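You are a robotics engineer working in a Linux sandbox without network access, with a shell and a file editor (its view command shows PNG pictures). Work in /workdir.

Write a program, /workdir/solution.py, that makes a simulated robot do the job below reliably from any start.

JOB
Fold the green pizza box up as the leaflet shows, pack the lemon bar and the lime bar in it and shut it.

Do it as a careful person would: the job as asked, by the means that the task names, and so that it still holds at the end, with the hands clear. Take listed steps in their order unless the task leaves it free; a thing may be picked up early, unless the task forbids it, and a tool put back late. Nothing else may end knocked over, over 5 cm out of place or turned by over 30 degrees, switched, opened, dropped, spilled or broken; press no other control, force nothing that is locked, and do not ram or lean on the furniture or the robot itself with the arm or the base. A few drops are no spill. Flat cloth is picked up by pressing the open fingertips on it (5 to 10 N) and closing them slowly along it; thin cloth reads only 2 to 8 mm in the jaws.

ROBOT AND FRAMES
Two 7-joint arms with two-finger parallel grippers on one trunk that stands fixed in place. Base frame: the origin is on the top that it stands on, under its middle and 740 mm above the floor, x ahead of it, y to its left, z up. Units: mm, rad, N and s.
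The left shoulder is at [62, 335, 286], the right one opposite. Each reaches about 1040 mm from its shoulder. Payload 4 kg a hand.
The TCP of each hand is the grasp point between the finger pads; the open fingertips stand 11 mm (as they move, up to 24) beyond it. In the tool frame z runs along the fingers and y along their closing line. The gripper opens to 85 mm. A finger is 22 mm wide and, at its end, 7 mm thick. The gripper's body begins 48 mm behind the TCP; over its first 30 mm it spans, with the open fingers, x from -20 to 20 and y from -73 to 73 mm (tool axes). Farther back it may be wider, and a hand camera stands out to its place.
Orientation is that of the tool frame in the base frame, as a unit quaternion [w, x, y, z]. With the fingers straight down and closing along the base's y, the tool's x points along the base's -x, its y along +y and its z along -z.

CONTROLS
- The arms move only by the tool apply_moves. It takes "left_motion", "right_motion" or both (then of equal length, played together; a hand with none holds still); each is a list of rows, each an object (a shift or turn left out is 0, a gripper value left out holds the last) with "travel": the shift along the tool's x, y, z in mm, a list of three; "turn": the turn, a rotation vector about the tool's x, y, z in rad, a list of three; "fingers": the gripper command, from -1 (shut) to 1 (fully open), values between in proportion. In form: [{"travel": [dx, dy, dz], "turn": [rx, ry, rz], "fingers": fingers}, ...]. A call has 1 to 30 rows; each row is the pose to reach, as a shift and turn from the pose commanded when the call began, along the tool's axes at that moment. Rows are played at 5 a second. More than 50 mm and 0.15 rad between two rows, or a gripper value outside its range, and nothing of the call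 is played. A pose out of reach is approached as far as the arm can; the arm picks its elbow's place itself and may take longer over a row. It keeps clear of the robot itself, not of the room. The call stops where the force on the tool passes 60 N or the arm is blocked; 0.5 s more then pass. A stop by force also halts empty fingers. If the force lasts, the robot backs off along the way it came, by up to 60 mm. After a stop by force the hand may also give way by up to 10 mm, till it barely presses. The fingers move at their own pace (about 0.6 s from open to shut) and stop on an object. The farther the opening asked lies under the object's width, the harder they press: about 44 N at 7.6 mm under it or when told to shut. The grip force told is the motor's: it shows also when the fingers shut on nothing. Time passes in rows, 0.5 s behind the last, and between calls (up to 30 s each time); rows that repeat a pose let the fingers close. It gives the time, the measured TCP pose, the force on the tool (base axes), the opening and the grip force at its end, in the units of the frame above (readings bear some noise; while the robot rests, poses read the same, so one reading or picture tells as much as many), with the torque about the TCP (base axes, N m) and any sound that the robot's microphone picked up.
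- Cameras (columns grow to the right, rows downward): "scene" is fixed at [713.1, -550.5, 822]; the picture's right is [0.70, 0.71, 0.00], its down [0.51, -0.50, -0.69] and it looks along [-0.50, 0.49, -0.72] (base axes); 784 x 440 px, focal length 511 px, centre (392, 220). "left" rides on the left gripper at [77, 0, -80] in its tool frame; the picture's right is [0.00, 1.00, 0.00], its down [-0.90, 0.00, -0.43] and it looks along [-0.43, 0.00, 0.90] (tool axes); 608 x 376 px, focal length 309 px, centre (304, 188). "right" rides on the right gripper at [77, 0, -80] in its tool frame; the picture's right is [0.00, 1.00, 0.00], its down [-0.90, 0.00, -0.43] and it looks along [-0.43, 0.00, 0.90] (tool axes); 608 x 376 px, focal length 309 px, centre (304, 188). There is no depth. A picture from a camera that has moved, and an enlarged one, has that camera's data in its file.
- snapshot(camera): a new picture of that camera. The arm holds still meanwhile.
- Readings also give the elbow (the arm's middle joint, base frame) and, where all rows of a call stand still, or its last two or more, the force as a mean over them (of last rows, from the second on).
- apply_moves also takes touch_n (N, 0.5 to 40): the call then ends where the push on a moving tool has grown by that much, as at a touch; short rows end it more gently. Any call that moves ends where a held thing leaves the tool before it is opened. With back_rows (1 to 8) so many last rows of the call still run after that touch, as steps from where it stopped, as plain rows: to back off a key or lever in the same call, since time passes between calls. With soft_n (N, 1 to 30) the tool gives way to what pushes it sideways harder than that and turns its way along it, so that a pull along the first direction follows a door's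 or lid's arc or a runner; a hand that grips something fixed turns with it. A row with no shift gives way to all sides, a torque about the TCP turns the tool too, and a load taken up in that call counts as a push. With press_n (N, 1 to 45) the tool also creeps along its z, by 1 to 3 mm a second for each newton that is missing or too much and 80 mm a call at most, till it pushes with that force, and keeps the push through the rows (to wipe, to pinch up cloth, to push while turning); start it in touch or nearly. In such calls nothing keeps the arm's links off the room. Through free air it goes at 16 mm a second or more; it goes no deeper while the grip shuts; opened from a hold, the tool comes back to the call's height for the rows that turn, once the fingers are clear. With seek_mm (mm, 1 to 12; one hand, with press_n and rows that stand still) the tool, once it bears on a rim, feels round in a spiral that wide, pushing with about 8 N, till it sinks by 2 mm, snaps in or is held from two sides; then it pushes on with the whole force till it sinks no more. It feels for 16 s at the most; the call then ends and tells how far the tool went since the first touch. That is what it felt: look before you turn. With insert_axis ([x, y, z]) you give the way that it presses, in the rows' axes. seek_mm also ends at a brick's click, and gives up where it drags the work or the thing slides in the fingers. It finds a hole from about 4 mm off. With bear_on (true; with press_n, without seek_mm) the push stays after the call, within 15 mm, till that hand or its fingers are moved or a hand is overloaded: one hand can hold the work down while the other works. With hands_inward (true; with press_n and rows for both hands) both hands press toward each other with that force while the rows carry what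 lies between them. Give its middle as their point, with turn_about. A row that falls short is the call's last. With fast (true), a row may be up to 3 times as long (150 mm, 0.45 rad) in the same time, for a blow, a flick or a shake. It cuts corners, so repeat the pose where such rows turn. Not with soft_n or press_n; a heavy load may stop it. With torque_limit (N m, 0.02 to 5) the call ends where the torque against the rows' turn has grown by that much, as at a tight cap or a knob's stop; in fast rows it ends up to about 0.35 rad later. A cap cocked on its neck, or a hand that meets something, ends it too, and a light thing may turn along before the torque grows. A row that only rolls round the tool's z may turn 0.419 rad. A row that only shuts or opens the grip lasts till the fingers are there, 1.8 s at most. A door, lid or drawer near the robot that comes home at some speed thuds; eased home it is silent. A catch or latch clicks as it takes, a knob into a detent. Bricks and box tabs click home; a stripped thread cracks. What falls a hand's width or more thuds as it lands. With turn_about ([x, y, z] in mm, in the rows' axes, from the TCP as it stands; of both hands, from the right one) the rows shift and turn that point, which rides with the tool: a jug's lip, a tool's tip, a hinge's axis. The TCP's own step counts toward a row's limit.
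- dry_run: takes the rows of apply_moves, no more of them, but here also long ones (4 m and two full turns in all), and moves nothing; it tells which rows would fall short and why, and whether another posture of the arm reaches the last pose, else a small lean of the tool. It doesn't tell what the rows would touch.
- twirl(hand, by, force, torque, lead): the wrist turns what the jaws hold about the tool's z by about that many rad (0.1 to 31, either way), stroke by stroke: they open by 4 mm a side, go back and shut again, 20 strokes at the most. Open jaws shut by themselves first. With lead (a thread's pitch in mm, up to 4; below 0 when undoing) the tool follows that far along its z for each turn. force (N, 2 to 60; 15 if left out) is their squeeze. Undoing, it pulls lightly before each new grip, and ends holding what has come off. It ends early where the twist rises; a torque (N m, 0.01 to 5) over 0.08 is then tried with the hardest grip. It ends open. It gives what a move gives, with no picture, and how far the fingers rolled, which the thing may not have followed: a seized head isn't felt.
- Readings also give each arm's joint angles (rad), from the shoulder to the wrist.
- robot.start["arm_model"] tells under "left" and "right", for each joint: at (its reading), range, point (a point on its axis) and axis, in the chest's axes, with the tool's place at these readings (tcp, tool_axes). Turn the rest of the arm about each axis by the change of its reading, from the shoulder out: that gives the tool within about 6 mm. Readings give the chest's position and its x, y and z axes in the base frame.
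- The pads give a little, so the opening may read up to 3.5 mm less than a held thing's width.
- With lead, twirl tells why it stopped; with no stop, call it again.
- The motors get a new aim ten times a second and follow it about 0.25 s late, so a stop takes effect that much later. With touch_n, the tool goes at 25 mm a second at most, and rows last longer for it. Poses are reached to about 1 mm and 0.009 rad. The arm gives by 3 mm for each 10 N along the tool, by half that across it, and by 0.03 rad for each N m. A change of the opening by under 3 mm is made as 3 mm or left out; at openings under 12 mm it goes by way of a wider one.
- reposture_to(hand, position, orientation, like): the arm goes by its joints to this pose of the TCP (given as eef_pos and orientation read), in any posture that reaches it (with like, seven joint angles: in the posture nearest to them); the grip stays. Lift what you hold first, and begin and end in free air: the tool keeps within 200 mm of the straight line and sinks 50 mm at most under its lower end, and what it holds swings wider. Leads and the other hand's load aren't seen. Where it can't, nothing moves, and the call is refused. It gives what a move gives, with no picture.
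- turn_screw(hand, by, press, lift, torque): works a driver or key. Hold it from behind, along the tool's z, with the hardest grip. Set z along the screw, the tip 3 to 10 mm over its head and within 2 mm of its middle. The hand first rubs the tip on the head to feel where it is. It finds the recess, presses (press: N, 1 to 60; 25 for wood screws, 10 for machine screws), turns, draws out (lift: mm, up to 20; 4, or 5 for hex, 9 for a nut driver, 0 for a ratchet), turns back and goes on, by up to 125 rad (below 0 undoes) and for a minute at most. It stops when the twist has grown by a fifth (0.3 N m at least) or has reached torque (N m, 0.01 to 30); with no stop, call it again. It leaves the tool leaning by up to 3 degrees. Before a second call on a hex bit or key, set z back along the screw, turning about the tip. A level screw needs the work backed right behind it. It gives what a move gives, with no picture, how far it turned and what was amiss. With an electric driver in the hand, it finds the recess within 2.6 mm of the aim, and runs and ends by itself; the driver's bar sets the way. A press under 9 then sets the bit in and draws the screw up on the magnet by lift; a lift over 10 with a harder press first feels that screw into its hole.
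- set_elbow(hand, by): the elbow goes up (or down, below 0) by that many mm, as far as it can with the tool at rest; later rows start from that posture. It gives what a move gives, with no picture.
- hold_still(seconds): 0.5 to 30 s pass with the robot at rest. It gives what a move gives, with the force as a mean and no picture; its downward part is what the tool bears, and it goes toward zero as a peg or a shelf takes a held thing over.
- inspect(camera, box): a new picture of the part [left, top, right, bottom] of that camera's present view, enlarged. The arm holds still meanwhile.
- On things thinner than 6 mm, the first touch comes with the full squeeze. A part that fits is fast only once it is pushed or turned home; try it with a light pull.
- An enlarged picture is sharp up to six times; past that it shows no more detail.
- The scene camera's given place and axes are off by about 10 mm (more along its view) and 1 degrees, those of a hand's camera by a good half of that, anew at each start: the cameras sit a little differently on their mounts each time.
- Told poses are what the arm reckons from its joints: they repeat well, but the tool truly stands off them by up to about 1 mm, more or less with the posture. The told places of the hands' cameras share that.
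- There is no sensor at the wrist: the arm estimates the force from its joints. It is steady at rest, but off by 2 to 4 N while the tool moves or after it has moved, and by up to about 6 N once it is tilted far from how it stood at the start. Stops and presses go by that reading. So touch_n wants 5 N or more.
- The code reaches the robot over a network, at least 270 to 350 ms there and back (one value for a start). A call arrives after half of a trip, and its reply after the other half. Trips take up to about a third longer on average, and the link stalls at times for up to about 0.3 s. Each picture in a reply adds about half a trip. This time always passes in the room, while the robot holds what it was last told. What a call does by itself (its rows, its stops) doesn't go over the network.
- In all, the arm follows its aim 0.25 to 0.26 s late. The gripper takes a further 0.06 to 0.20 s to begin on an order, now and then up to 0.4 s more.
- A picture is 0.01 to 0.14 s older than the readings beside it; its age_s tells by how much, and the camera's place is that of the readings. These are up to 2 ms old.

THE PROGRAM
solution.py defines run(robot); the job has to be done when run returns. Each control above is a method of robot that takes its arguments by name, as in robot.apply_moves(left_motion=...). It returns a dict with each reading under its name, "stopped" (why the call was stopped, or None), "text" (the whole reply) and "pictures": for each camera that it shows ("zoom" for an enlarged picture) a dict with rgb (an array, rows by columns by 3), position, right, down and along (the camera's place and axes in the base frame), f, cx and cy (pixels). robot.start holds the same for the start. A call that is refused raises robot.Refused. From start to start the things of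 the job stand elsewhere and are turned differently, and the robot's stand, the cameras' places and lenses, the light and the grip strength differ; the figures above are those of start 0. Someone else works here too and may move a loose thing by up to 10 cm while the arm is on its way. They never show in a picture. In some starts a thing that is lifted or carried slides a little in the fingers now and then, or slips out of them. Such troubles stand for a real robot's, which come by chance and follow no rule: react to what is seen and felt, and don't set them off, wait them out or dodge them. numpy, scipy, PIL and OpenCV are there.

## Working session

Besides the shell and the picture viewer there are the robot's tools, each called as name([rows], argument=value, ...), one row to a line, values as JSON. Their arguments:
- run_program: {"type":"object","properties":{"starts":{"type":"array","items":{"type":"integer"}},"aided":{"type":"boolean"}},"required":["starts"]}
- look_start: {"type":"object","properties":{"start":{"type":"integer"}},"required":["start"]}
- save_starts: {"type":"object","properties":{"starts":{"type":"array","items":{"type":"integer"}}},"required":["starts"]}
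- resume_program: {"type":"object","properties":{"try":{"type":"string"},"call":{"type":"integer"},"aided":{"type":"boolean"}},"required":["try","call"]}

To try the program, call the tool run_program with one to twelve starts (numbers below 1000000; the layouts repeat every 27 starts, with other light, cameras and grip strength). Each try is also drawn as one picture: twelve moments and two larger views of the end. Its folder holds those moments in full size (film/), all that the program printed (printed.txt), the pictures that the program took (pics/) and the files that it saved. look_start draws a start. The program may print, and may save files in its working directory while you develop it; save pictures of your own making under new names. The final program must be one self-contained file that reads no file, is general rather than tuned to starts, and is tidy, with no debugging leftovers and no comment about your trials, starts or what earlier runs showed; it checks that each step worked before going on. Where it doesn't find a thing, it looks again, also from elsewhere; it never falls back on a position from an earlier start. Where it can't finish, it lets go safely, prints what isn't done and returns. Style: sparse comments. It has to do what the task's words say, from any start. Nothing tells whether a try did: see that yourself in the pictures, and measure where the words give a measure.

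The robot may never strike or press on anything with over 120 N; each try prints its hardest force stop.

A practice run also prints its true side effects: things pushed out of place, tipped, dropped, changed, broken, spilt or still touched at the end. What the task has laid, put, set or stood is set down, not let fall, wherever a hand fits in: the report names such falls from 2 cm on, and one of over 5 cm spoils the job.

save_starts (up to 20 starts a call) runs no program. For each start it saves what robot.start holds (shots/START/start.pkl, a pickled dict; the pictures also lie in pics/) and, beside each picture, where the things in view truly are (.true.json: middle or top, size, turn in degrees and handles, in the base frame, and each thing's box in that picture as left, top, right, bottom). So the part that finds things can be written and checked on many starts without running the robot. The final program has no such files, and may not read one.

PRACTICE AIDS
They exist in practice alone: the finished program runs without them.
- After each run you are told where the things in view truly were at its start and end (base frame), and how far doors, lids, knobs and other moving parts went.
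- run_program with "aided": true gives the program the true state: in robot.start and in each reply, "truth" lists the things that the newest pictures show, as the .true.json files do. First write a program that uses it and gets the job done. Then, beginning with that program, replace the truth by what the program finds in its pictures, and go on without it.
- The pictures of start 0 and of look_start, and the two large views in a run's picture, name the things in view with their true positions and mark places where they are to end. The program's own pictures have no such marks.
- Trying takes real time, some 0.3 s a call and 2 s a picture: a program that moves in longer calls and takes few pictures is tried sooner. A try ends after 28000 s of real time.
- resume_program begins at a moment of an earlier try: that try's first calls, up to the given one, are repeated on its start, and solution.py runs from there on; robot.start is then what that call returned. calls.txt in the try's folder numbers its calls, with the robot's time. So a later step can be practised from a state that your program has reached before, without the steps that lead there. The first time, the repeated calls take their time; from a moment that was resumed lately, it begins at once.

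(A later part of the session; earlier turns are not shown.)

View /workdir/runs/090_start113/film.png

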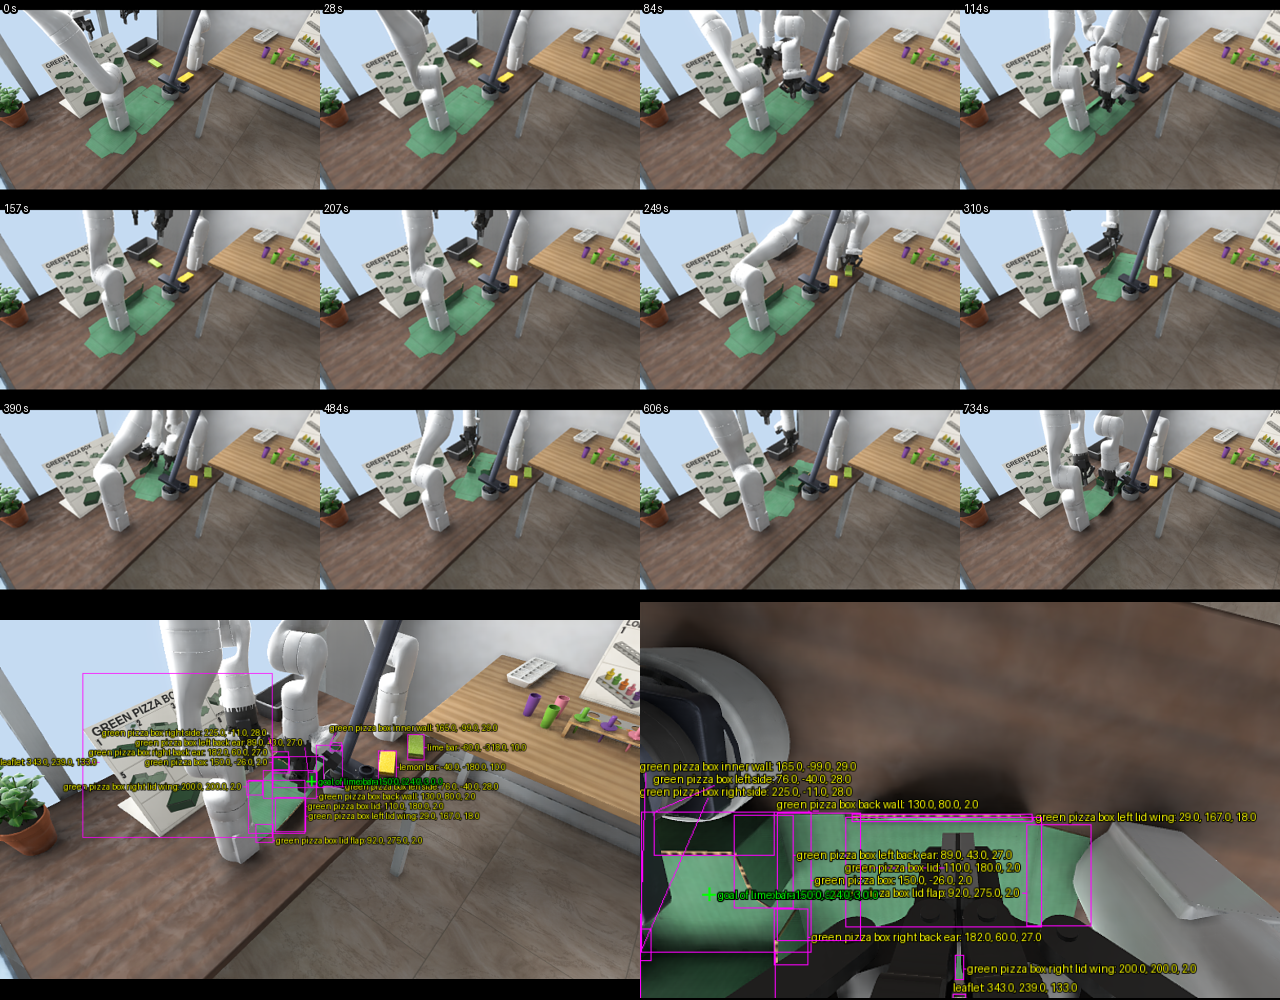

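run_program(starts=[108,113,100,110,123,115,140], aided=true)

```text
start 108: the program ran to its end; ended at 773 s after 373 calls; force stops 0; side effects: none; picture: runs/091_start108/film.png
truly, at the start (base frame, mm): green pizza box middle [149.0, -112.0, 2.0], turned -168.0 degrees; lemon bar middle [288.0, 205.0, 10.0], turned -160.0 degrees; green pizza box inside top [150.0, -113.0, 3.0], turned -168.0 degrees; lime bar middle [45.0, 204.0, 10.0], turned -53.0 degrees; green pizza box left side middle [249.0, -91.0, 2.0], turned to -0.0 degrees (shut 90.0, open 0.0); green pizza box left front ear middle [228.0, 14.0, 2.0], turned to -0.0 degrees (shut 90.0, open 0.0); green pizza box left back ear middle [271.0, -195.0, 2.0], turned to 0.0 degrees (shut 90.0, open 0.0); green lolly mould middle [590.0, 784.0, 39.0], turned 0.0 degrees; green pizza box front wall middle [128.0, -6.0, 2.0], turned to -0.0 degrees (shut 90.0, open 0.0); purple lolly mould middle [515.0, 824.0, 39.0], turned 0.0 degrees; green pizza box wall top middle [122.0, 22.0, 2.0], turned to -0.0 degrees (shut 90.0, open 0.0); green pizza box inner wall middle [116.0, 50.0, 2.0], turned to 0.0 degrees (shut 90.0, open 0.0); green pizza box back wall middle [171.0, -217.0, 2.0], turned to -0.0 degrees (shut 90.0, open 0.0); green pizza box left lid wing middle [282.0, -301.0, 2.0], turned to 0.0 degrees (shut 90.0, open 0.0)
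truly, at the end (base frame, mm): green pizza box middle [306.0, 6.0, 2.0], turned 168.0 degrees; lemon bar middle [295.0, -39.0, 13.0], turned -102.0 degrees; green pizza box inside top [306.0, 4.0, 3.0], turned 168.0 degrees; lime bar middle [308.0, 26.0, 13.0], turned -102.0 degrees; green pizza box left lid wing middle [376.0, -13.0, 76.0], turned to 89.6 degrees (shut 90.0, open 0.0); green pizza box lid flap middle [318.0, 61.0, 111.0], turned to 100.7 degrees (shut 90.0, open 0.0); green pizza box left side middle [380.0, -10.0, 27.0], turned to 91.4 degrees (shut 90.0, open 0.0); green pizza box lid middle [302.0, -10.0, 92.0], turned to 60.6 degrees (shut 90.0, open 0.0); green pizza box wall top middle [323.0, 83.0, 53.0], turned to 79.8 degrees (shut 90.0, open 0.0); green pizza box inner wall middle [322.0, 79.0, 29.0], turned to 99.3 degrees (shut 90.0, open 0.0); green pizza box front wall middle [323.0, 86.0, 27.0], turned to 89.5 degrees (shut 90.0, open 0.0); green pizza box left back ear middle [336.0, -81.0, 26.0], turned to 89.9 degrees (shut 90.0, open 0.0); green pizza box right lid wing middle [234.0, 18.0, 76.0], turned to 88.2 degrees (shut 90.0, open 0.0); green pizza box back wall middle [289.0, -74.0, 27.0], turned to 88.9 degrees (shut 90.0, open 0.0); green pizza box right side middle [231.0, 22.0, 27.0], turned to 90.2 degrees (shut 90.0, open 0.0); green pizza box right back ear middle [243.0, -60.0, 27.0], turned to 90.1 degrees (shut 90.0, open 0.0)
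truly, parts that move: green pizza box left side turns from 90 (shut) to 0 (open) degrees: -0 at the start, -0.1 to 158.1 on the way, 91.4 at the end; green pizza box left front ear turns from 90 (shut) to 0 (open) degrees: -0 at the start, -69.3 to 159.9 on the way, 89.6 at the end; green pizza box left back ear turns from 90 (shut) to 0 (open) degrees: 0 at the start, -69.3 to 157.2 on the way, 89.9 at the end; green pizza box front wall turns from 90 (shut) to 0 (open) degrees: -0 at the start, -0.1 to 90 on the way, 89.5 at the end; green pizza box wall top turns from 90 (shut) to 0 (open) degrees: -0 at the start, -0 to 81.2 on the way, 79.8 at the end; green pizza box inner wall turns from 90 (shut) to 0 (open) degrees: 0 at the start, 0 to 108.6 on the way, 99.3 at the end; green pizza box back wall turns from 90 (shut) to 0 (open) degrees: -0 at the start, -3.2 to 89.3 on the way, 88.9 at the end; green pizza box left lid wing turns from 90 (shut) to 0 (open) degrees: 0 at the start, -0.1 to 105.4 on the way, 89.6 at the end
Stopped: a pose was out of reach
Not done: bringing the lid down, shutting the lid

start 113: the program ran to its end; ended at 980 s after 454 calls; force stops 0; side effects: none; picture: runs/091_start113/film.png
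truly, at the start (base frame, mm): green pizza box middle [50.0, 179.0, 2.0], turned 5.0 degrees; lemon bar middle [18.0, -181.0, 10.0], turned 175.0 degrees; green pizza box inside top [50.0, 180.0, 3.0], turned 5.0 degrees; lime bar middle [272.0, -172.0, 10.0], turned 82.0 degrees; leaflet middle [343.0, 239.0, 133.0], turned -86.0 degrees; loaf tin middle [445.0, -230.0, 35.0], turned -84.0 degrees; green pizza box right side middle [152.0, 187.0, 2.0], turned to -0.0 degrees (shut 90.0, open 0.0); green pizza box right front ear middle [161.0, 80.0, 2.0], turned to -0.0 degrees (shut 90.0, open 0.0); green pizza box right lid wing middle [124.0, 398.0, 2.0], turned to 0.0 degrees (shut 90.0, open 0.0)
truly, at the end (base frame, mm): green pizza box inside top [209.0, -181.0, 3.0], turned -23.0 degrees; loaf tin middle [445.0, -230.0, 35.0], turned -84.0 degrees; green pizza box back wall middle [240.0, -108.0, 27.0], turned to 90.5 degrees (shut 90.0, open 0.0); green pizza box right lid wing middle [276.0, -209.0, 30.0], turned to 88.0 degrees (shut 90.0, open 0.0); green pizza box right side middle [278.0, -213.0, 27.0], turned to 90.5 degrees (shut 90.0, open 0.0); green pizza box lid middle [210.0, -178.0, 50.0], turned to 91.4 degrees (shut 90.0, open 0.0); green pizza box left side middle [138.0, -152.0, 27.0], turned to 89.4 degrees (shut 90.0, open 0.0); leaflet middle [331.0, 272.0, 133.0], turned -86.0 degrees; green pizza box wall top middle [177.0, -255.0, 53.0], turned to 78.4 degrees (shut 90.0, open 0.0); green pizza box inner wall middle [179.0, -251.0, 29.0], turned to 100.7 degrees (shut 90.0, open 0.0); green pizza box front wall middle [176.0, -258.0, 27.0], turned to 89.6 degrees (shut 90.0, open 0.0)
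truly, parts that move: green pizza box right side turns from 90 (shut) to 0 (open) degrees: -0 at the start, -0.1 to 157.2 on the way, 90.5 at the end; green pizza box right front ear turns from 90 (shut) to 0 (open) degrees: -0 at the start, -65.2 to 157.1 on the way, 89.6 at the end; green pizza box right lid wing turns from 90 (shut) to 0 (open) degrees: 0 at the start, -0.1 to 105.6 on the way, 88 at the end; green pizza box front wall turns from 90 (shut) to 0 (open) degrees: -0 at the start, -0.2 to 90 on the way, 89.6 at the end; green pizza box back wall turns from 90 (shut) to 0 (open) degrees: -0 at the start, -3.2 to 90.5 on the way, 90.5 at the end; green pizza box wall top turns from 90 (shut) to 0 (open) degrees: -0 at the start, -0.1 to 80.5 on the way, 78.4 at the end; green pizza box inner wall turns from 90 (shut) to 0 (open) degrees: 0 at the start, 0 to 109.3 on the way, 100.7 at the end; green pizza box right back ear turns from 90 (shut) to 0 (open) degrees: 0 at the start, -66.5 to 157.8 on the way, 90 at the end
The box is folded, holds both bars and is shut.

start 100: the program ran to its end; ended at 937 s after 445 calls; force stops 0; side effects: none; picture: runs/091_start100/film.png
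truly, at the start (base frame, mm): green pizza box middle [161.0, 138.0, 2.0], turned -3.0 degrees; lemon bar middle [216.0, -281.0, 10.0], turned 22.0 degrees; green pizza box inside top [161.0, 139.0, 3.0], turned -3.0 degrees; lime bar middle [42.0, -147.0, 10.0], turned 68.0 degrees; leaflet middle [430.0, 244.0, 133.0], turned -93.0 degrees; green pizza box right front ear middle [256.0, 24.0, 2.0], turned to -0.0 degrees (shut 90.0, open 0.0); green pizza box right side middle [263.0, 131.0, 2.0], turned to -0.0 degrees (shut 90.0, open 0.0); loaf tin middle [495.0, -280.0, 35.0], turned -84.0 degrees; green pizza box right back ear middle [269.0, 238.0, 2.0], turned to 0.0 degrees (shut 90.0, open 0.0); green pizza box front wall middle [154.0, 30.0, 2.0], turned to -0.0 degrees (shut 90.0, open 0.0); green pizza box wall top middle [153.0, 2.0, 2.0], turned to -0.0 degrees (shut 90.0, open 0.0); green pizza box inner wall middle [151.0, -27.0, 2.0], turned to 0.0 degrees (shut 90.0, open 0.0); green pizza box back wall middle [167.0, 245.0, 2.0], turned to -0.0 degrees (shut 90.0, open 0.0); green pizza box right lid wing middle [265.0, 344.0, 2.0], turned to 0.0 degrees (shut 90.0, open 0.0); green pizza box left front ear middle [53.0, 36.0, 2.0], turned to -0.0 degrees (shut 90.0, open 0.0); green pizza box left side middle [59.0, 144.0, 2.0], turned to -0.0 degrees (shut 90.0, open 0.0)
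truly, at the end (base frame, mm): green pizza box middle [345.0, -99.0, 2.0], turned 42.0 degrees; green pizza box inside top [344.0, -98.0, 3.0], turned 42.0 degrees; green pizza box wall top middle [397.0, -158.0, 53.0], turned to 79.4 degrees (shut 90.0, open 0.0); green pizza box lid middle [341.0, -95.0, 50.0], turned to 92.7 degrees (shut 90.0, open 0.0); green pizza box right lid wing middle [397.0, -49.0, 31.0], turned to 88.1 degrees (shut 90.0, open 0.0); green pizza box back wall middle [290.0, -38.0, 27.0], turned to 89.0 degrees (shut 90.0, open 0.0); green pizza box right side middle [402.0, -49.0, 27.0], turned to 91.1 degrees (shut 90.0, open 0.0); green pizza box front wall middle [399.0, -160.0, 27.0], turned to 89.6 degrees (shut 90.0, open 0.0); green pizza box inner wall middle [395.0, -155.0, 29.0], turned to 99.7 degrees (shut 90.0, open 0.0); green pizza box lid flap middle [389.0, -149.0, 27.0], turned to 99.0 degrees (shut 90.0, open 0.0); loaf tin middle [497.0, -287.0, 35.0], turned -84.0 degrees; green pizza box left lid wing middle [289.0, -146.0, 31.0], turned to 87.9 degrees (shut 90.0, open 0.0); green pizza box left side middle [288.0, -151.0, 27.0], turned to 89.5 degrees (shut 90.0, open 0.0); leaflet middle [444.0, 269.0, 133.0], turned -88.0 degrees
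truly, parts that move: green pizza box right front ear turns from 90 (shut) to 0 (open) degrees: -0 at the start, -68.4 to 156.2 on the way, 89.6 at the end; green pizza box right side turns from 90 (shut) to 0 (open) degrees: -0 at the start, -0.1 to 157.8 on the way, 91.1 at the end; green pizza box right back ear turns from 90 (shut) to 0 (open) degrees: 0 at the start, -68.3 to 155.4 on the way, 89.6 at the end; green pizza box front wall turns from 90 (shut) to 0 (open) degrees: -0 at the start, -0.2 to 90 on the way, 89.6 at the end; green pizza box wall top turns from 90 (shut) to 0 (open) degrees: -0 at the start, -0 to 80.8 on the way, 79.4 at the end; green pizza box inner wall turns from 90 (shut) to 0 (open) degrees: 0 at the start, 0 to 111.6 on the way, 99.7 at the end; green pizza box back wall turns from 90 (shut) to 0 (open) degrees: -0 at the start, -3.5 to 89 on the way, 89 at the end; green pizza box right lid wing turns from 90 (shut) to 0 (open) degrees: 0 at the start, -0.1 to 107.6 on the way, 88.1 at the end
The box is folded, holds both bars and is shut.

start 110: the program ran to its end; ended at 797 s after 368 calls; force stops 0; side effects: none; picture: runs/091_start110/film.png
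truly, at the start (base frame, mm): green pizza box middle [166.0, 53.0, 2.0], turned -17.0 degrees; lemon bar middle [26.0, -195.0, 10.0], turned 34.0 degrees; green pizza box inside top [166.0, 55.0, 3.0], turned -17.0 degrees; lime bar middle [173.0, -292.0, 10.0], turned -170.0 degrees; leaflet middle [440.0, 133.0, 133.0], turned -93.0 degrees; loaf tin middle [495.0, -280.0, 35.0], turned -84.0 degrees; green pizza box right side middle [264.0, 24.0, 2.0], turned to -0.0 degrees (shut 90.0, open 0.0); green pizza box right back ear middle [294.0, 127.0, 2.0], turned to 0.0 degrees (shut 90.0, open 0.0)
truly, at the end (base frame, mm): green pizza box inside top [228.0, -97.0, 3.0], turned 1.0 degrees; green pizza box back wall middle [227.0, -17.0, 27.0], turned to 90.5 degrees (shut 90.0, open 0.0); green pizza box lid middle [228.0, -94.0, 50.0], turned to 91.3 degrees (shut 90.0, open 0.0); green pizza box right lid wing middle [301.0, -96.0, 30.0], turned to 88.0 degrees (shut 90.0, open 0.0); green pizza box right side middle [304.0, -98.0, 27.0], turned to 90.4 degrees (shut 90.0, open 0.0); green pizza box left lid wing middle [155.0, -97.0, 30.0], turned to 87.9 degrees (shut 90.0, open 0.0); green pizza box left side middle [151.0, -99.0, 27.0], turned to 89.8 degrees (shut 90.0, open 0.0); green pizza box wall top middle [229.0, -177.0, 53.0], turned to 78.9 degrees (shut 90.0, open 0.0); leaflet middle [440.0, 133.0, 133.0], turned -93.0 degrees; green pizza box inner wall middle [229.0, -173.0, 29.0], turned to 100.1 degrees (shut 90.0, open 0.0); green pizza box front wall middle [229.0, -180.0, 27.0], turned to 89.6 degrees (shut 90.0, open 0.0); green pizza box left front ear middle [182.0, -177.0, 27.0], turned to 89.6 degrees (shut 90.0, open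 0.0); loaf tin middle [495.0, -280.0, 35.0], turned -84.0 degrees
truly, parts that move: green pizza box right side turns from 90 (shut) to 0 (open) degrees: -0 at the start, -0 to 157.7 on the way, 90.4 at the end; green pizza box right back ear turns from 90 (shut) to 0 (open) degrees: 0 at the start, -68.1 to 160.7 on the way, 91.9 at the end; green pizza box back wall turns from 90 (shut) to 0 (open) degrees: -0 at the start, -3.6 to 90.5 on the way, 90.5 at the end; green pizza box left back ear turns from 90 (shut) to 0 (open) degrees: 0 at the start, -55.7 to 154.8 on the way, 90.1 at the end; green pizza box lid turns from 90 (shut) to 0 (open) degrees: 0 at the start, -0.7 to 91.3 on the way, 91.3 at the end; green pizza box left lid wing turns from 90 (shut) to 0 (open) degrees: 0 at the start, -0.1 to 102.6 on the way, 87.9 at the end; green pizza box left side turns from 90 (shut) to 0 (open) degrees: -0 at the start, -0 to 154 on the way, 89.8 at the end; green pizza box right lid wing turns from 90 (shut) to 0 (open) degrees: 0 at the start, -0.1 to 102.4 on the way, 88 at the end
The box is folded, holds both bars and is shut.

start 123: the program ran to its end; ended at 769 s after 370 calls; force stops 0; side effects: none; picture: runs/091_start123/film.png
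truly, at the start (base frame, mm): green pizza box middle [217.0, 118.0, 2.0], turned 17.0 degrees; lemon bar middle [22.0, -172.0, 10.0], turned -178.0 degrees; green pizza box inside top [216.0, 120.0, 3.0], turned 17.0 degrees; lime bar middle [317.0, -205.0, 10.0], turned 129.0 degrees; leaflet middle [467.0, 216.0, 133.0], turned -87.0 degrees; loaf tin middle [495.0, -280.0, 35.0], turned -84.0 degrees; green pizza box right side middle [315.0, 148.0, 2.0], turned to -0.0 degrees (shut 90.0, open 0.0); green pizza box right back ear middle [284.0, 250.0, 2.0], turned to 0.0 degrees (shut 90.0, open 0.0); green pizza box right front ear middle [346.0, 45.0, 2.0], turned to -0.0 degrees (shut 90.0, open 0.0); green pizza box right lid wing middle [243.0, 348.0, 2.0], turned to 0.0 degrees (shut 90.0, open 0.0); green pizza box back wall middle [186.0, 221.0, 2.0], turned to -0.0 degrees (shut 90.0, open 0.0); green pizza box front wall middle [248.0, 15.0, 2.0], turned to -0.0 degrees (shut 90.0, open 0.0); green pizza box wall top middle [256.0, -12.0, 2.0], turned to -0.0 degrees (shut 90.0, open 0.0); green pizza box inner wall middle [264.0, -40.0, 2.0], turned to 0.0 degrees (shut 90.0, open 0.0); green pizza box lid middle [156.0, 318.0, 2.0], turned to 0.0 degrees (shut 90.0, open 0.0); green pizza box left side middle [119.0, 89.0, 2.0], turned to -0.0 degrees (shut 90.0, open 0.0)
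truly, at the end (base frame, mm): green pizza box inside top [194.0, -159.0, 3.0], turned -11.0 degrees; green pizza box back wall middle [209.0, -80.0, 27.0], turned to 90.5 degrees (shut 90.0, open 0.0); green pizza box right lid wing middle [266.0, -172.0, 31.0], turned to 88.1 degrees (shut 90.0, open 0.0); green pizza box right side middle [269.0, -174.0, 27.0], turned to 91.2 degrees (shut 90.0, open 0.0); loaf tin middle [495.0, -280.0, 35.0], turned -84.0 degrees; green pizza box lid middle [195.0, -156.0, 50.0], turned to 91.2 degrees (shut 90.0, open 0.0); green pizza box wall top middle [180.0, -237.0, 53.0], turned to 78.6 degrees (shut 90.0, open 0.0); green pizza box left lid wing middle [123.0, -145.0, 31.0], turned to 87.9 degrees (shut 90.0, open 0.0); green pizza box left side middle [119.0, -146.0, 27.0], turned to 89.7 degrees (shut 90.0, open 0.0); green pizza box inner wall middle [181.0, -234.0, 29.0], turned to 100.4 degrees (shut 90.0, open 0.0); green pizza box front wall middle [179.0, -241.0, 27.0], turned to 89.6 degrees (shut 90.0, open 0.0); leaflet middle [467.0, 216.0, 133.0], turned -87.0 degrees
truly, parts that move: green pizza box right side turns from 90 (shut) to 0 (open) degrees: -0 at the start, -0.1 to 159.1 on the way, 91.2 at the end; green pizza box right back ear turns from 90 (shut) to 0 (open) degrees: 0 at the start, -72.6 to 157.3 on the way, 90 at the end; green pizza box right front ear turns from 90 (shut) to 0 (open) degrees: -0 at the start, -72.6 to 156.4 on the way, 89.6 at the end; green pizza box right lid wing turns from 90 (shut) to 0 (open) degrees: 0 at the start, -0.1 to 106.5 on the way, 88.1 at the end; green pizza box back wall turns from 90 (shut) to 0 (open) degrees: -0 at the start, -3.5 to 90.5 on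 the way, 90.5 at the end; green pizza box front wall turns from 90 (shut) to 0 (open) degrees: -0 at the start, -0 to 90.2 on the way, 89.6 at the end; green pizza box wall top turns from 90 (shut) to 0 (open) degrees: -0 at the start, -0 to 79.9 on the way, 78.6 at the end; green pizza box inner wall turns from 90 (shut) to 0 (open) degrees: 0 at the start, 0 to 113.8 on the way, 100.4 at the end
The box is folded, holds both bars and is shut.

start 115: the program ran to its end; ended at 814 s after 396 calls; force stops 0; side effects: none; picture: runs/091_start115/film.png
truly, at the start (base frame, mm): green pizza box middle [101.0, -161.0, 2.0], turned -172.0 degrees; lemon bar middle [104.0, 98.0, 10.0], turned 91.0 degrees; green pizza box inside top [101.0, -163.0, 3.0], turned -172.0 degrees; lime bar middle [70.0, 198.0, 10.0], turned 117.0 degrees; green pizza box left lid wing middle [220.0, -360.0, 2.0], turned to 0.0 degrees (shut 90.0, open 0.0)
truly, at the end (base frame, mm): green pizza box middle [166.0, 88.0, 2.0], turned -156.0 degrees; lemon bar middle [-59.0, 221.0, 10.0], turned -180.0 degrees; green pizza box inside top [167.0, 87.0, 3.0], turned -156.0 degrees; lime bar middle [70.0, 198.0, 10.0], turned 117.0 degrees; green pizza box wall top middle [134.0, 160.0, 53.0], turned to 79.9 degrees (shut 90.0, open 0.0); green pizza box front wall middle [133.0, 163.0, 27.0], turned to 89.5 degrees (shut 90.0, open 0.0); green pizza box inner wall middle [136.0, 157.0, 29.0], turned to 99.2 degrees (shut 90.0, open 0.0); green pizza box right side middle [96.0, 57.0, 27.0], turned to 90.0 degrees (shut 90.0, open 0.0); green pizza box left side middle [236.0, 119.0, 27.0], turned to 90.6 degrees (shut 90.0, open 0.0); green pizza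 box right back ear middle [154.0, -3.0, 27.0], turned to 89.8 degrees (shut 90.0, open 0.0); green pizza box left back ear middle [241.0, 37.0, 27.0], turned to 92.4 degrees (shut 90.0, open 0.0); green pizza box back wall middle [209.0, -10.0, 2.0], turned to -0.0 degrees (shut 90.0, open 0.0); green lolly mould middle [440.0, 734.0, 39.0], turned 0.0 degrees; purple lolly mould middle [365.0, 774.0, 39.0], turned 0.0 degrees; pink lolly mould middle [445.0, 824.0, 39.0], turned 0.0 degrees; green pizza box right lid wing middle [177.0, -139.0, 18.0], turned to 59.0 degrees (shut 90.0, open 0.0)
truly, parts that move: green pizza box left lid wing turns from 90 (shut) to 0 (open) degrees: 0 at the start, -0.1 to 104.8 on the way, 60.1 at the end; green pizza box inner wall turns from 90 (shut) to 0 (open) degrees: 0 at the start, 0 to 114.4 on the way, 99.2 at the end; green pizza box left side turns from 90 (shut) to 0 (open) degrees: -0 at the start, -0 to 158.3 on the way, 90.6 at the end; green pizza box left back ear turns from 90 (shut) to 0 (open) degrees: 0 at the start, -70 to 161.1 on the way, 92.4 at the end; green pizza box back wall turns from 90 (shut) to 0 (open) degrees: -0 at the start, -3.4 to 0.4 on the way, -0 at the end; green pizza box left front ear turns from 90 (shut) to 0 (open) degrees: -0 at the start, -70 to 157.6 on the way, 89.6 at the end; green pizza box front wall turns from 90 (shut) to 0 (open) degrees: -0 at the start, -0 to 90.5 on the way, 89.5 at the end; green pizza box right side turns from 90 (shut) to 0 (open) degrees: -0 at the start, -0 to 158.5 on the way, 90 at the end
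Stopped: the lime bar is in the way
Not done: raising the back wall, packing the bars, bringing the lid down, shutting the lid

start 140: the program ran to its end; ended at 808 s after 396 calls; force stops 0; side effects: none; picture: runs/091_start140/film.png
truly, at the start (base frame, mm): green pizza box middle [50.0, 179.0, 2.0], turned 5.0 degrees; lemon bar middle [18.0, -181.0, 10.0], turned 175.0 degrees; lime bar middle [272.0, -172.0, 10.0], turned 82.0 degrees; leaflet middle [343.0, 240.0, 133.0], turned -86.0 degrees; loaf tin middle [445.0, -230.0, 35.0], turned -84.0 degrees; green pizza box right side middle [152.0, 187.0, 2.0], turned to -0.0 degrees (shut 90.0, open 0.0); green pizza box right front ear middle [161.0, 80.0, 2.0], turned to -0.0 degrees (shut 90.0, open 0.0); green pizza box right back ear middle [143.0, 294.0, 2.0], turned to 0.0 degrees (shut 90.0, open 0.0)
truly, at the end (base frame, mm): green pizza box middle [151.0, -22.0, 2.0], turned 12.0 degrees; lemon bar middle [-39.0, -222.0, 10.0], turned 180.0 degrees; green pizza box inside top [151.0, -21.0, 3.0], turned 12.0 degrees; lime bar middle [462.0, -40.0, 10.0], turned 60.0 degrees; leaflet middle [343.0, 240.0, 133.0], turned -86.0 degrees; green pizza box left lid wing middle [28.0, 169.0, 18.0], turned to 57.5 degrees (shut 90.0, open 0.0); green pizza box lid middle [109.0, 183.0, 2.0], turned to 0.6 degrees (shut 90.0, open 0.0); green pizza box right lid wing middle [198.0, 204.0, 2.0], turned to 0.5 degrees (shut 90.0, open 0.0); green pizza box left back ear middle [88.0, 46.0, 28.0], turned to 87.3 degrees (shut 90.0, open 0.0); green pizza box lid flap middle [90.0, 278.0, 2.0], turned to 0.2 degrees (shut 90.0, open 0.0); green pizza box back wall middle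 [130.0, 83.0, 2.0], turned to -0.8 degrees (shut 90.0, open 0.0); green pizza box right back ear middle [182.0, 63.0, 27.0], turned to 91.3 degrees (shut 90.0, open 0.0); green pizza box left side middle [76.0, -38.0, 27.0], turned to 89.9 degrees (shut 90.0, open 0.0); green pizza box right side middle [226.0, -7.0, 27.0], turned to 90.3 degrees (shut 90.0, open 0.0); green pizza box wall top middle [167.0, -99.0, 53.0], turned to 79.7 degrees (shut 90.0, open 0.0); green pizza box front wall middle [167.0, -102.0, 27.0], turned to 89.5 degrees (shut 90.0, open 0.0)
truly, parts that move: green pizza box right side turns from 90 (shut) to 0 (open) degrees: -0 at the start, -0.1 to 156.3 on the way, 90.3 at the end; green pizza box right front ear turns from 90 (shut) to 0 (open) degrees: -0 at the start, -63.7 to 157 on the way, 89.6 at the end; green pizza box right back ear turns from 90 (shut) to 0 (open) degrees: 0 at the start, -63.7 to 159.5 on the way, 91.3 at the end; green pizza box front wall turns from 90 (shut) to 0 (open) degrees: -0 at the start, -0.2 to 90.5 on the way, 89.5 at the end; green pizza box back wall turns from 90 (shut) to 0 (open) degrees: -0 at the start, -2.4 to 0.3 on the way, -0.8 at the end; green pizza box inner wall turns from 90 (shut) to 0 (open) degrees: 0 at the start, 0 to 107.9 on the way, 99.3 at the end; green pizza box wall top turns from 90 (shut) to 0 (open) degrees: -0 at the start, -0 to 80.2 on the way, 79.7 at the end; green pizza box right lid wing turns from 90 (shut) to 0 (open) degrees: 0 at the start, 0 to 0.5 on the way, 0.5 at the end
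Stopped: a pose was out of reach
Not done: folding up a wing, folding up a flap, raising the back wall, packing the bars, bringing the lid down, shutting the lid
```

```bash
cd /workdir && grep -A14 -m1 "DO LowerLid" runs/091_start108/log.txt | cut -c1-420; echo; for s in 113 100 110 123 115 140; do echo == $s; grep -E "TROUBLE|END" runs/091_start$s/log.txt | cut -c1-130 | uniq -c; done
```

```text
DO LowerLid try0 box(305 -2 168) right:(-126 199 153) h180 l(-12 0) left:(126 199 153) h0 l(12 0)
  #326 695s apply |l F(0 -1 0) |r*26 p(386 -222 207) w0/28 F(1 -2 0) 
  #327 702s apply |l*30 p(384 -83 420) w0/30 F(0 2 -2) |r F(1 -1 0) left hand out of reach, approached as far as the arm can: row 27 (row 27: the arm would meet the other arm; short by 18.0 mm and 0.07 rad)
TROUBLE a pose was out of reach @play<must<follow<fly<bring
  ~ (303 -1 168) sh0.70 d1.7 
  SEE  err([-0.5  0.8  0. ]) 
DO LowerLid try0 box(303 -1 168) right:(-126 203 152) h180 l(-12 10) left:(126 199 153) h180 l(12 0)
  #330 704s apply |l*16 p(383 -84 419) w0/29 F(0 1 -2) |r*16 p(386 -223 207) w0/29 F(1 -3 -1) left hand out of reach, approached as far as the arm can: row 1 (row 1: the arm would meet the other arm; short by 20.0 mm and 0.122 rad)
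TROUBLE a pose was out of reach @play<must<follow<fly<bring
  ~ (303 -1 168) sh0.69 d1.7 
  SEE  err([-0.6  0.9 -0.1]) 
DO LowerLid try0 box(303 -1 168) right:(-123 199 154) h180 l(-4 0) left:(123 199 154) h0 l(4 0)
  #333 707s apply |l*9 p(330 -113 370) w0/30 F(0 -1 0) |r F(1 -3 -1) left hand out of reach, approached as far as the arm can: row 3 (row 3: the arm would meet the other arm; short by 32.0 mm and 0.105 rad)
TROUBLE a pose was out of reach @play<must<follow<fly<bring
  ~ (303 -1 168) sh0.68 d1.6 

== 113
      1 TROUBLE a pose was out of reach @play<must<follow<fly<bring
      1 TROUBLE there is no clear way for the hands @search<route<carry<h<pack
      1 END real 1410s
== 100
      1 END real 1447s
== 110
      1 TROUBLE a pose was out of reach @play<must<follow<fly<bring
      1 END real 1217s
== 123
      1 TROUBLE packing the bars is not possible here @rule_out<pack<advance<work
      1 TROUBLE stopped in row 7 (left hand): the arm was blocked (arm near the other arm); the commanded pose is now the measured one @mu
      1 END real 1175s
== 115
      1 TROUBLE a pose was out of reach @play<must<follow<fly<bring
     25 TROUBLE the lime bar is in the way @make_room<do<h<advance<work
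      1 END real 1215s
== 140
      1 TROUBLE stopped in row 5 (left hand): the held thing left the tool; the commanded pose is now the measured one @must<follow<carry<
     25 TROUBLE a pose was out of reach @play<must<follow<fly<bring
      1 END real 1130s
```

```bash
cd /workdir && grep -A48 -m1 "DO LowerLid" runs/091_start108/log.txt | tail -34 | cut -c1-330; echo; grep -v '^  [#~S]' runs/091_start140/log.txt | cut -c1-150 | head -70 | tail -42
```

```text
  SEE  err([-0.6  0.9  0. ]) 
DO LowerLid try0 box(303 -1 168) right:(-126 199 153) h0 l(-12 0) left:(126 199 153) h0 l(12 0)
  #336 709s apply |l*24 p(330 -113 369) w0/30 F(0 0 0) |r*24 p(386 -223 207) w0/29 F(1 -3 -2) left hand out of reach, approached as far as the arm can: row 1 (row 1: the arm would meet the other arm; short by 31.0 mm and 0.105 rad)
TROUBLE a pose was out of reach @play<must<follow<fly<bring
  ~ (303 -1 168) sh0.67 d1.7 
  SEE  err([-0.7  1.   0.1]) 
DO LowerLid try0 box(303 -1 168) left:(-126 195 152) h-180 l(-12 -10) right:(126 199 153) h0 l(12 0)
  #339 713s apply |l*10 p(557 30 399) w0/29 F(0 1 -1) |r F(0 -3 -2) 
  #340 719s apply |l F(0 1 -1) |r*26 p(139 -170 208) w0/29 F(-1 0 0) 
  #341 723s apply |l*15 p(385 -218 207) w0/30 F(-1 2 1) |r F(-1 0 0) 
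  ~ (304 -2 168) sh0.76 d1.5 
  SEE  err([ 0.2  0.3 -0. ]) 
  #dry every row is in reach
  #345 727s apply |l*2 p(386 -218 151) w0/29 F(-1 2 1) |r*2 p(140 -171 152) w0/28 F(-1 -2 0) 
  #346 729s apply |l*6 p(346 -209 152) w0/29 F(6 1 -2) |r*6 p(182 -179 152) w0/29 F(-3 -2 0)  T: back=38 w-=104 w+=99 box(304 -2 169) lemon(295 -47 -11)(0, 13.0) lime(306 18 -11)(0, 13.0)
  #347 736s apply |l*30 p(395 32 114) w0/29 F(3 1 1) |r*30 p(233 62 113) w0/29 F(-2 -1 1)  T: w-=101 lid=51 w+=98 box(307 7 168) lemon(297 -38 -12)(0, 13.0) lime(309 27 -12)(0, 13.0)
  #348 737s apply |l*4 p(396 40 80) w0/30 F(1 2 1) |r*4 p(235 69 80) w0/29 F(0 -1 1)  T: w-=96 lid=60 w+=93 box(306 6 168)
  #349 743s hold_ |l F(1 2 2) |r F(0 -2 0) 
  #350 745s apply |l*4 p(424 34 80) w0/30 F(-1 1 0) |r*4 p(207 75 80) w0/29 F(1 -1 -2)  T: w-=90 w+=88
  #351 746s apply |l*2 p(424 33 144) w0/29 F(1 -1 1) |r*2 p(207 75 144) w0/28 F(0 0 0) 
STANDBACK False set()
  #352 750s apply |l F(1 -1 1) |r*26 p(238 61 330) w0/29 F(-1 -1 0) right hand out of reach, approached as far as the arm can: row 8 (row 8: the arm would meet the other arm; short by 16.0 mm and 0.105 rad) T: back=89
TROUBLE a pose was out of reach @play<must<follow<fly<bring
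STANDBACK False set()
  #353 751s apply |l F(1 -1 1) |r*19 p(238 61 330) w0/28 F(-1 -1 0) right hand out of reach, approached as far as the arm can: row 1 (row 1: the arm would meet the other arm; short by 17.0 mm and 0.122 rad)
TROUBLE a pose was out of reach @play<must<follow<fly<bring
STANDBACK False set()
  #354 752s apply |l F(1 -1 1) |r*19 p(238 61 330) w0/29 F(-1 -1 0) right hand out of reach, approached as far as the arm can: row 1 (row 1: the arm would meet the other arm; short by 17.0 mm and 0.122 rad)
TROUBLE a pose was out of reach @play<must<follow<fly<bring
STANDBACK False set()
  #355 753s apply |l F(1 -1 1) |r*19 p(238 61 330) w0/29 F(-1 -1 0) right hand out of reach, approached as far as the arm can: row 1 (row 1: the arm would meet the other arm; short by 17.0 mm and 0.122 rad)
TROUBLE a pose was out of reach @play<must<follow<fly<bring
STANDBACK False set()
  #356 754s apply |l F(1 -1 1) |r*19 p(238 61 330) w0/29 F(-1 -1 -1) right hand out of reach, approached as far as the arm can: row 1 (row 1: the arm would meet the other arm; short by 17.0 mm and 0.122 rad)

DO Roll try0 box(150 -22 12) left:(20 -208 39) h-90 l(0 0) right:(-37 170 29) h-0 l(-18 0)
SEE Roll front=89 err([ 0.2  1.1 -0. ]) 
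DO Lock try0 box(151 -22 12) left:(-40 -76 74) h0 l(0 0)
SEE Lock  err([ 0.4  0.4 -0.1]) e--:-7
DO Fold w- try0 box(151 -23 12) right:(-131 223 24) h180 l(0 0) left:(45 210 29) h-45 l(13 -13)
SEE Fold w- w-=58 err([ 0.2 -0.5 -0.2]) e--:-7
DO Fold w+ try0 box(151 -23 12) right:(131 223 24) h180 l(0 0) left:(-45 210 28) h135 l(-13 -13)
TROUBLE a pose was out of reach @play<must<follow<fly<bring
STANDBACK False {'lime'}
TROUBLE a pose was out of reach @play<must<follow<fly<bring
STANDBACK False {'lime'}
TROUBLE a pose was out of reach @play<must<follow<fly<bring
STANDBACK False {'lime'}
TROUBLE a pose was out of reach @play<must<follow<fly<bring
STANDBACK False {'lime'}
TROUBLE a pose was out of reach @play<must<follow<fly<bring
STANDBACK False {'lime'}
TROUBLE a pose was out of reach @play<must<follow<fly<bring
STANDBACK False {'lime'}
TROUBLE a pose was out of reach @play<must<follow<fly<bring
STANDBACK False {'lime'}
TROUBLE a pose was out of reach @play<must<follow<fly<bring
STANDBACK False {'lime'}
TROUBLE a pose was out of reach @play<must<follow<fly<bring
STANDBACK False {'lime'}
TROUBLE a pose was out of reach @play<must<follow<fly<bring
STANDBACK False {'lime'}
TROUBLE a pose was out of reach @play<must<follow<fly<bring
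STANDBACK False {'lime'}
TROUBLE a pose was out of reach @play<must<follow<fly<bring
STANDBACK False {'lime'}
TROUBLE a pose was out of reach @play<must<follow<fly<bring
STANDBACK False {'lime'}
TROUBLE a pose was out of reach @play<must<follow<fly<bring
STANDBACK False {'lime'}
TROUBLE a pose was out of reach @play<must<follow<fly<bring
STANDBACK False {'lime'}
TROUBLE a pose was out of reach @play<must<follow<fly<bring
STANDBACK False {'lime'}
TROUBLE a pose was out of reach @play<must<follow<fly<bring
STANDBACK False {'lime'}
TROUBLE a pose was out of reach @play<must<follow<fly<bring
```

```bash
cd /workdir && cat src/a_geom.py | sed -n 1,400p
```

```text
"""Folds the green pizza box, packs the lemon bar and the lime bar in it and shuts it."""
import collections
import contextlib
import functools
import itertools
import re
from typing import NamedTuple

import cv2
import numpy as np
from scipy import linalg, ndimage, optimize
from scipy.spatial import cKDTree
from scipy.spatial.transform import Rotation

HANDS = ("left", "right")
SIDE = {"left": 1, "right": -1}
OTHER = {"left": "right", "right": "left"}
UP = np.array([0.0, 0.0, 1.0])


class Trouble(Exception):
    pass


class NoWay(Trouble):
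    pass


class DeadEnd(Trouble):
    pass


# ---------------------------------------------------------------- geometry (mm, degrees)

def sin(a):
    return np.sin(np.radians(a))


def cos(a):
    return np.cos(np.radians(a))


def first(items):
    return items[0]


def angle_of(x, y):
    return np.degrees(np.arctan2(y, x))


def wrap(a, period=360):
    return (a + period / 2) % period - period / 2


def norm(v):
    return np.sqrt(np.einsum("...i,...i->...", v, v))


def turn(v):
    return Rotation.from_rotvec(np.radians(np.reshape(v, (-1, 3)))).as_matrix().reshape(np.shape(v) + (3,))


def turn_of(R):
    return np.degrees(Rotation.from_matrix(R).as_rotvec())


def yaw(a):
    return turn(np.multiply.outer(a, UP))


def tool(heading, lean=(0, 0)):
    """Fingers down, camera toward the heading, wrist leaning toward the vector lean."""
    return turn(np.asarray(lean, float) @ [[0, 1, 0], [-1, 0, 0]]) @ yaw(heading) @ np.diag([1.0, -1.0, -1.0])


def stance(R):
    """Heading and lean of tool orientations."""
    back = -R[..., 2]
    x = R[..., 0] - (back + UP) * (R[..., 2, 0] / (1 + back[..., 2]))[..., None]
    flat = norm(back[..., :2]) + 1e-9
    return angle_of(x[..., 0], x[..., 1]), back[..., :2] * (angle_of(back[..., 2], flat) / flat)[..., None]


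class Pose(NamedTuple):
    p: np.ndarray
    R: np.ndarray
    w: float = 0.0

    def raised(self, dz):
        return self._replace(p=self.p + dz * UP)

    def opened(self, w):
        return self._replace(w=w)

    def placed(self, spot):
        """From the frame of a thing at spot (x, y, yaw) into the base frame."""
        return Pose(place(self.p, spot), yaw(spot[2]) @ self.R, self.w)

    def mirrored(self, sx):
        M = np.diag([sx, 1, 1])
        return Pose(M @ self.p, M @ self.R @ np.diag([1, sx, 1]), self.w)


def place(points, spot):
    return np.asarray(points, float) @ yaw(spot[2]).T + [spot[0], spot[1], 0]


def place_all(points, spots):
    moved = points.reshape(-1, 3) @ yaw(spots[:, 2]).swapaxes(1, 2) + (spots * [1, 1, 0])[:, None]
    return moved.reshape(len(spots), *points.shape)


def unplace(points, spot):
    return (np.asarray(points, float) - [spot[0], spot[1], 0]) @ yaw(spot[2])


def between(poses, step, twist=8.0):
    """Rows that lead in straight lines from the first pose through the others."""
    rows = []
    for a, b in zip(poses, poses[1:]):
        d = turn_of(a.R.T @ b.R)
        n = max(1, int(np.ceil(max(norm(b.p - a.p) / step, norm(d) / twist) - 1e-6)))
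        rows += [Pose(a.p + (b.p - a.p) * k / n, a.R @ turn(d * k / n), b.w) for k in range(1, n + 1)]
    return rows


# ---------------------------------------------------------------- the robot's shape

UPPER_ARM, FOREARM, WRIST = 420.8, 314.4, 309.5
LENS = np.array([77.0, 0.0, -80.0])
LENS_TILT = 25.6


def shoulder(hand):
    return np.array([62.0, 335.0 * SIDE[hand], 286.0])


def tip_reach(w):
    return np.sqrt(57.5 ** 2 - (w / 2 - 5.5) ** 2) - 33


def tip_at(x, y, z, R, edge=0.0, w=0.0):
    """Pose with the fingertip (or its edge along the tool's x) over x, y and its lowest corner at height z."""
    t = tip_reach(w)
    corners = np.array([[a, b, t] for a in (-11, 11) for b in (-w / 2 - 6.5, w / 2 + 6.5)]) @ R.T
    p = np.array([x, y, 0.0]) - R @ [edge, 0, t]
    p[2] = z - corners[:, 2].min()
    return Pose(p, R, w)


def lens_at(point, heading):
    """Pose with the hand camera at point, looking straight down."""
    R = tool(heading) @ turn([0, LENS_TILT, 0])
    return Pose(np.asarray(point, float) - R @ LENS, R)


def hand_balls(w):
    """Balls (x, y, z, radius) that fill the hand, in the tool frame; the first four are the pads."""
    t, half = tip_reach(w), w / 2
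    paired = [(0, half + 1, t - 11, 11), (0, half + 4, t - 27, 12), (0, half + 9, t - 49, 19),
              (0, 27 + 0.6 * half, -43, 19), (0, 44 + 0.24 * half, -63, 19), (-33, 14, -105, 24), (54, 28, -161, 21)]
    single = [(0, 0, -58, 20), (78, 0, -91, 20), (52, 0, -105, 14), (54, 0, -161, 21), (0, 0, -104, 42)]
    single += [(0, 0, z, 45) for z in range(-135, -311, -35)]
    return np.array([(x, s * y, z, r) for x, y, z, r in paired for s in (-1, 1)] + single, float)


def balls_of(poses):
    """Centres (pose, ball, xyz) and radii of the hand's balls."""
    return np.array([hand_balls(q.w)[:, :3] @ q.R.T + q.p for q in poses]), hand_balls(0)[:, 3]


def arm_shape(hand, p, R):
    """Elbow and wrist with the elbow up, the roll of the last joint, and the slack to the arm's limits."""
    wrist = p - WRIST * R[..., 2]
    d = wrist - shoulder(hand)
    far, out, bearing = norm(d), norm(d[..., :2]), angle_of(d[..., 0], d[..., 1])
    bend = np.clip((UPPER_ARM ** 2 + far ** 2 - FOREARM ** 2) / (2 * UPPER_ARM * far), -1, 1)
    rise = angle_of(out, d[..., 2]) + np.degrees(np.arccos(bend))
    elbow = shoulder(hand) + UPPER_ARM * np.stack([cos(rise) * cos(bearing), cos(rise) * sin(bearing), sin(rise)], -1)
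    nod = np.degrees(np.arccos(np.clip(((wrist - elbow) * R[..., 2]).sum(-1) / FOREARM, -1, 1)))
    roll = wrap(stance(R)[0] - bearing)
    slack = np.minimum.reduce([far - 245, 725 - far, out - 90, 2 * (112 - nod), 168 - abs(roll), 2 * (168 - abs(bearing))])
    return elbow, wrist, roll, slack


def cramped(hand, p, R):
    """Whether the upper arm is upright or tipped back; on the way there the arm may twist into another posture."""
    elbow, wrist = (point[..., :2] - shoulder(hand)[:2] for point in arm_shape(hand, p, R)[:2])
    return (elbow * wrist).sum(-1) < 40 * norm(wrist)


def arm_balls(hand, elbow, wrist):
    top = shoulder(hand)
    centres = [top + (elbow - top) * k for k in (0.37, 0.58, 0.79, 1.0)] + [elbow + (wrist - elbow) * k for k in (0.25, 0.5, 0.75, 1.0)]
    return np.stack(centres, -2), np.full(8, 55.0)


def joints_for(hand, pose):
    elbow, wrist, roll, _ = arm_shape(hand, pose.p, pose.R)
    d = wrist - shoulder(hand)
    bearing = angle_of(d[0], d[1])
    out = np.array([cos(bearing), sin(bearing), 0])
    slopes = [angle_of(v[2], v @ out) % 360 for v in (elbow - shoulder(hand), wrist - elbow, pose.R[:, 2])]
    slopes[0] = wrap(slopes[0])
    return np.radians([-SIDE[hand] * bearing, slopes[0], 0, slopes[1] - slopes[0], 0, slopes[2] - slopes[1], -SIDE[hand] * roll])


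def ball_gap(a, ra, b, rb):
    return (norm(a[..., :, None, :] - b[..., None, :, :]) - ra[:, None] - rb).min((-1, -2))


def trunk_gap(P):
    """Distance from points to the mast and the arms' columns."""
    x, y, z = P[..., 0], abs(P[..., 1]), P[..., 2]
    foot = np.hypot(np.maximum(np.hypot(x + 5, y) - 48, 0), np.maximum(z - 120, 0))
    bracket = norm(np.maximum(np.stack([abs(x + 30) - 100, y - 25, abs(z - 83) - 13], -1), 0))
    k = np.clip((-0.29 * (x + 5) + 0.957 * (z - 95)), 0, 900)
    pole = norm(np.stack([x + 5 + 0.29 * k, y, z - 95 - 0.957 * k], -1)) - 30
    column = np.hypot(np.hypot(x - 60, y - 330), np.maximum(z - 286, 0)) - np.interp(z, [200, 250], [47, 58])
    return np.minimum.reduce([foot, bracket, pole, column])


# ---------------------------------------------------------------- the box
# Box frame: origin under the middle of the floor, y toward the lid. Outlines are those of the flat blank.

CARD = 3.0
SIDE_X, END_Y, WALL, LID_X, LID_LENGTH, FLAP = 76.5, 81.5, 51.0, 72.0, 152.5, 43.0
FLAP_Y = END_Y + WALL + LID_LENGTH
BAR = np.array([109.0, 49.0, 19.0])


def both_halves(half):
    return [(-x, y) for x, y in half[::-1]] + half


def panel_table():
    """name: (parent, outline); the hinge is the outline's closing edge."""
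    table = {
        "floor": (None, [(-76.5, -81.5), (76.5, -81.5), (76.5, 81.5), (-76.5, 81.5)]),
        "front": ("floor", both_halves([(77, -132.5), (77, -81.5)])),
        "rim": ("front", both_halves([(73, -139.8), (73, -132.5)])),
        "inner": ("rim", both_halves([(25, -188), (27, -191.2), (57, -191.2), (59, -188), (71, -188), (73, -139.8)])),
        "back": ("floor", both_halves([(76.5, 132.5), (76.5, 81.5)])),
        "lid": ("back", both_halves([(72, 285), (72, 132.5)])),
        "flap": ("lid", both_halves([(56, 328), (67.5, 285)])),
    }
    for sx in (-1, 1):
        table["side", sx] = ("floor", [(sx * x, y) for x, y in [(76.5, -78), (127.5, -78), (127.5, 78), (76.5, 78)]])
        wing = [(72, 139), (90, 147), (104, 161), (112, 175), (115, 187), (115, 263), (72, 279)]
        table["wing", sx] = ("lid", [(sx * x, y) for x, y in wing])
        for sy in (-1, 1):
            ear = [(79.5, 78), (79.5, 137), (115.5, 137), (125.5, 117), (125.5, 78)]
            table["ear", sx, sy] = (("side", sx), [(sx * x, sy * y) for x, y in ear])
    return {name: (parent, np.array([(x, y, CARD / 2) for x, y in outline])) for name, (parent, outline) in table.items()}


PANELS = panel_table()


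def folded(angles):
    """name: (R, t) that takes the flat panel to its place in the box frame."""
    moves = {"floor": (np.eye(3), np.zeros(3))}
    for name, (parent, outline) in PANELS.items():
        if parent:
            axis = (outline[-1] - outline[0]) / norm(outline[-1] - outline[0])
            axis *= np.sign(np.cross(axis, outline.mean(0) - outline[0])[2])
            R = turn(axis * angles.get(name, 0))
            Rp, tp = moves[parent]
            moves[name] = (Rp @ R, Rp @ (outline[0] - R @ outline[0]) + tp)
    return moves


def inside(outline, P):
    a, b = outline[:, :2], np.roll(outline[:, :2], -1, 0)
    x, y = P[..., 0, None], P[..., 1, None]
    spans = (a[:, 1] > y) != (b[:, 1] > y)
    return (spans & (x < a[:, 0] + (y - a[:, 1]) * (b[:, 0] - a[:, 0]) / (b[:, 1] - a[:, 1] + 1e-9))).sum(-1) % 2 == 1


def along_edge(a, b, step, ends=0.0):
    n = max(1, int(round(norm(b - a) / step)))
    return a + (b - a) * (np.arange(n)[:, None] + ends) / n


def box_points(angles, step=12.0, names=None, filled=True):
    points = []
    for name, (R, t) in folded(angles).items():
        if names is None or name in names:
            outline = PANELS[name][1]
            flat = [along_edge(a, b, step) for a, b in zip(outline, np.roll(outline, -1, 0))]
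            if filled:
                lo, hi = outline.min(0), outline.max(0)
                grid = np.mgrid[lo[0] + step / 2:hi[0]:step, lo[1] + step / 2:hi[1]:step, CARD / 2:CARD:CARD].reshape(3, -1).T
                flat.append(grid[inside(outline, grid)])
            points.append(np.vstack(flat) @ R.T + t)
    return np.vstack(points)
```

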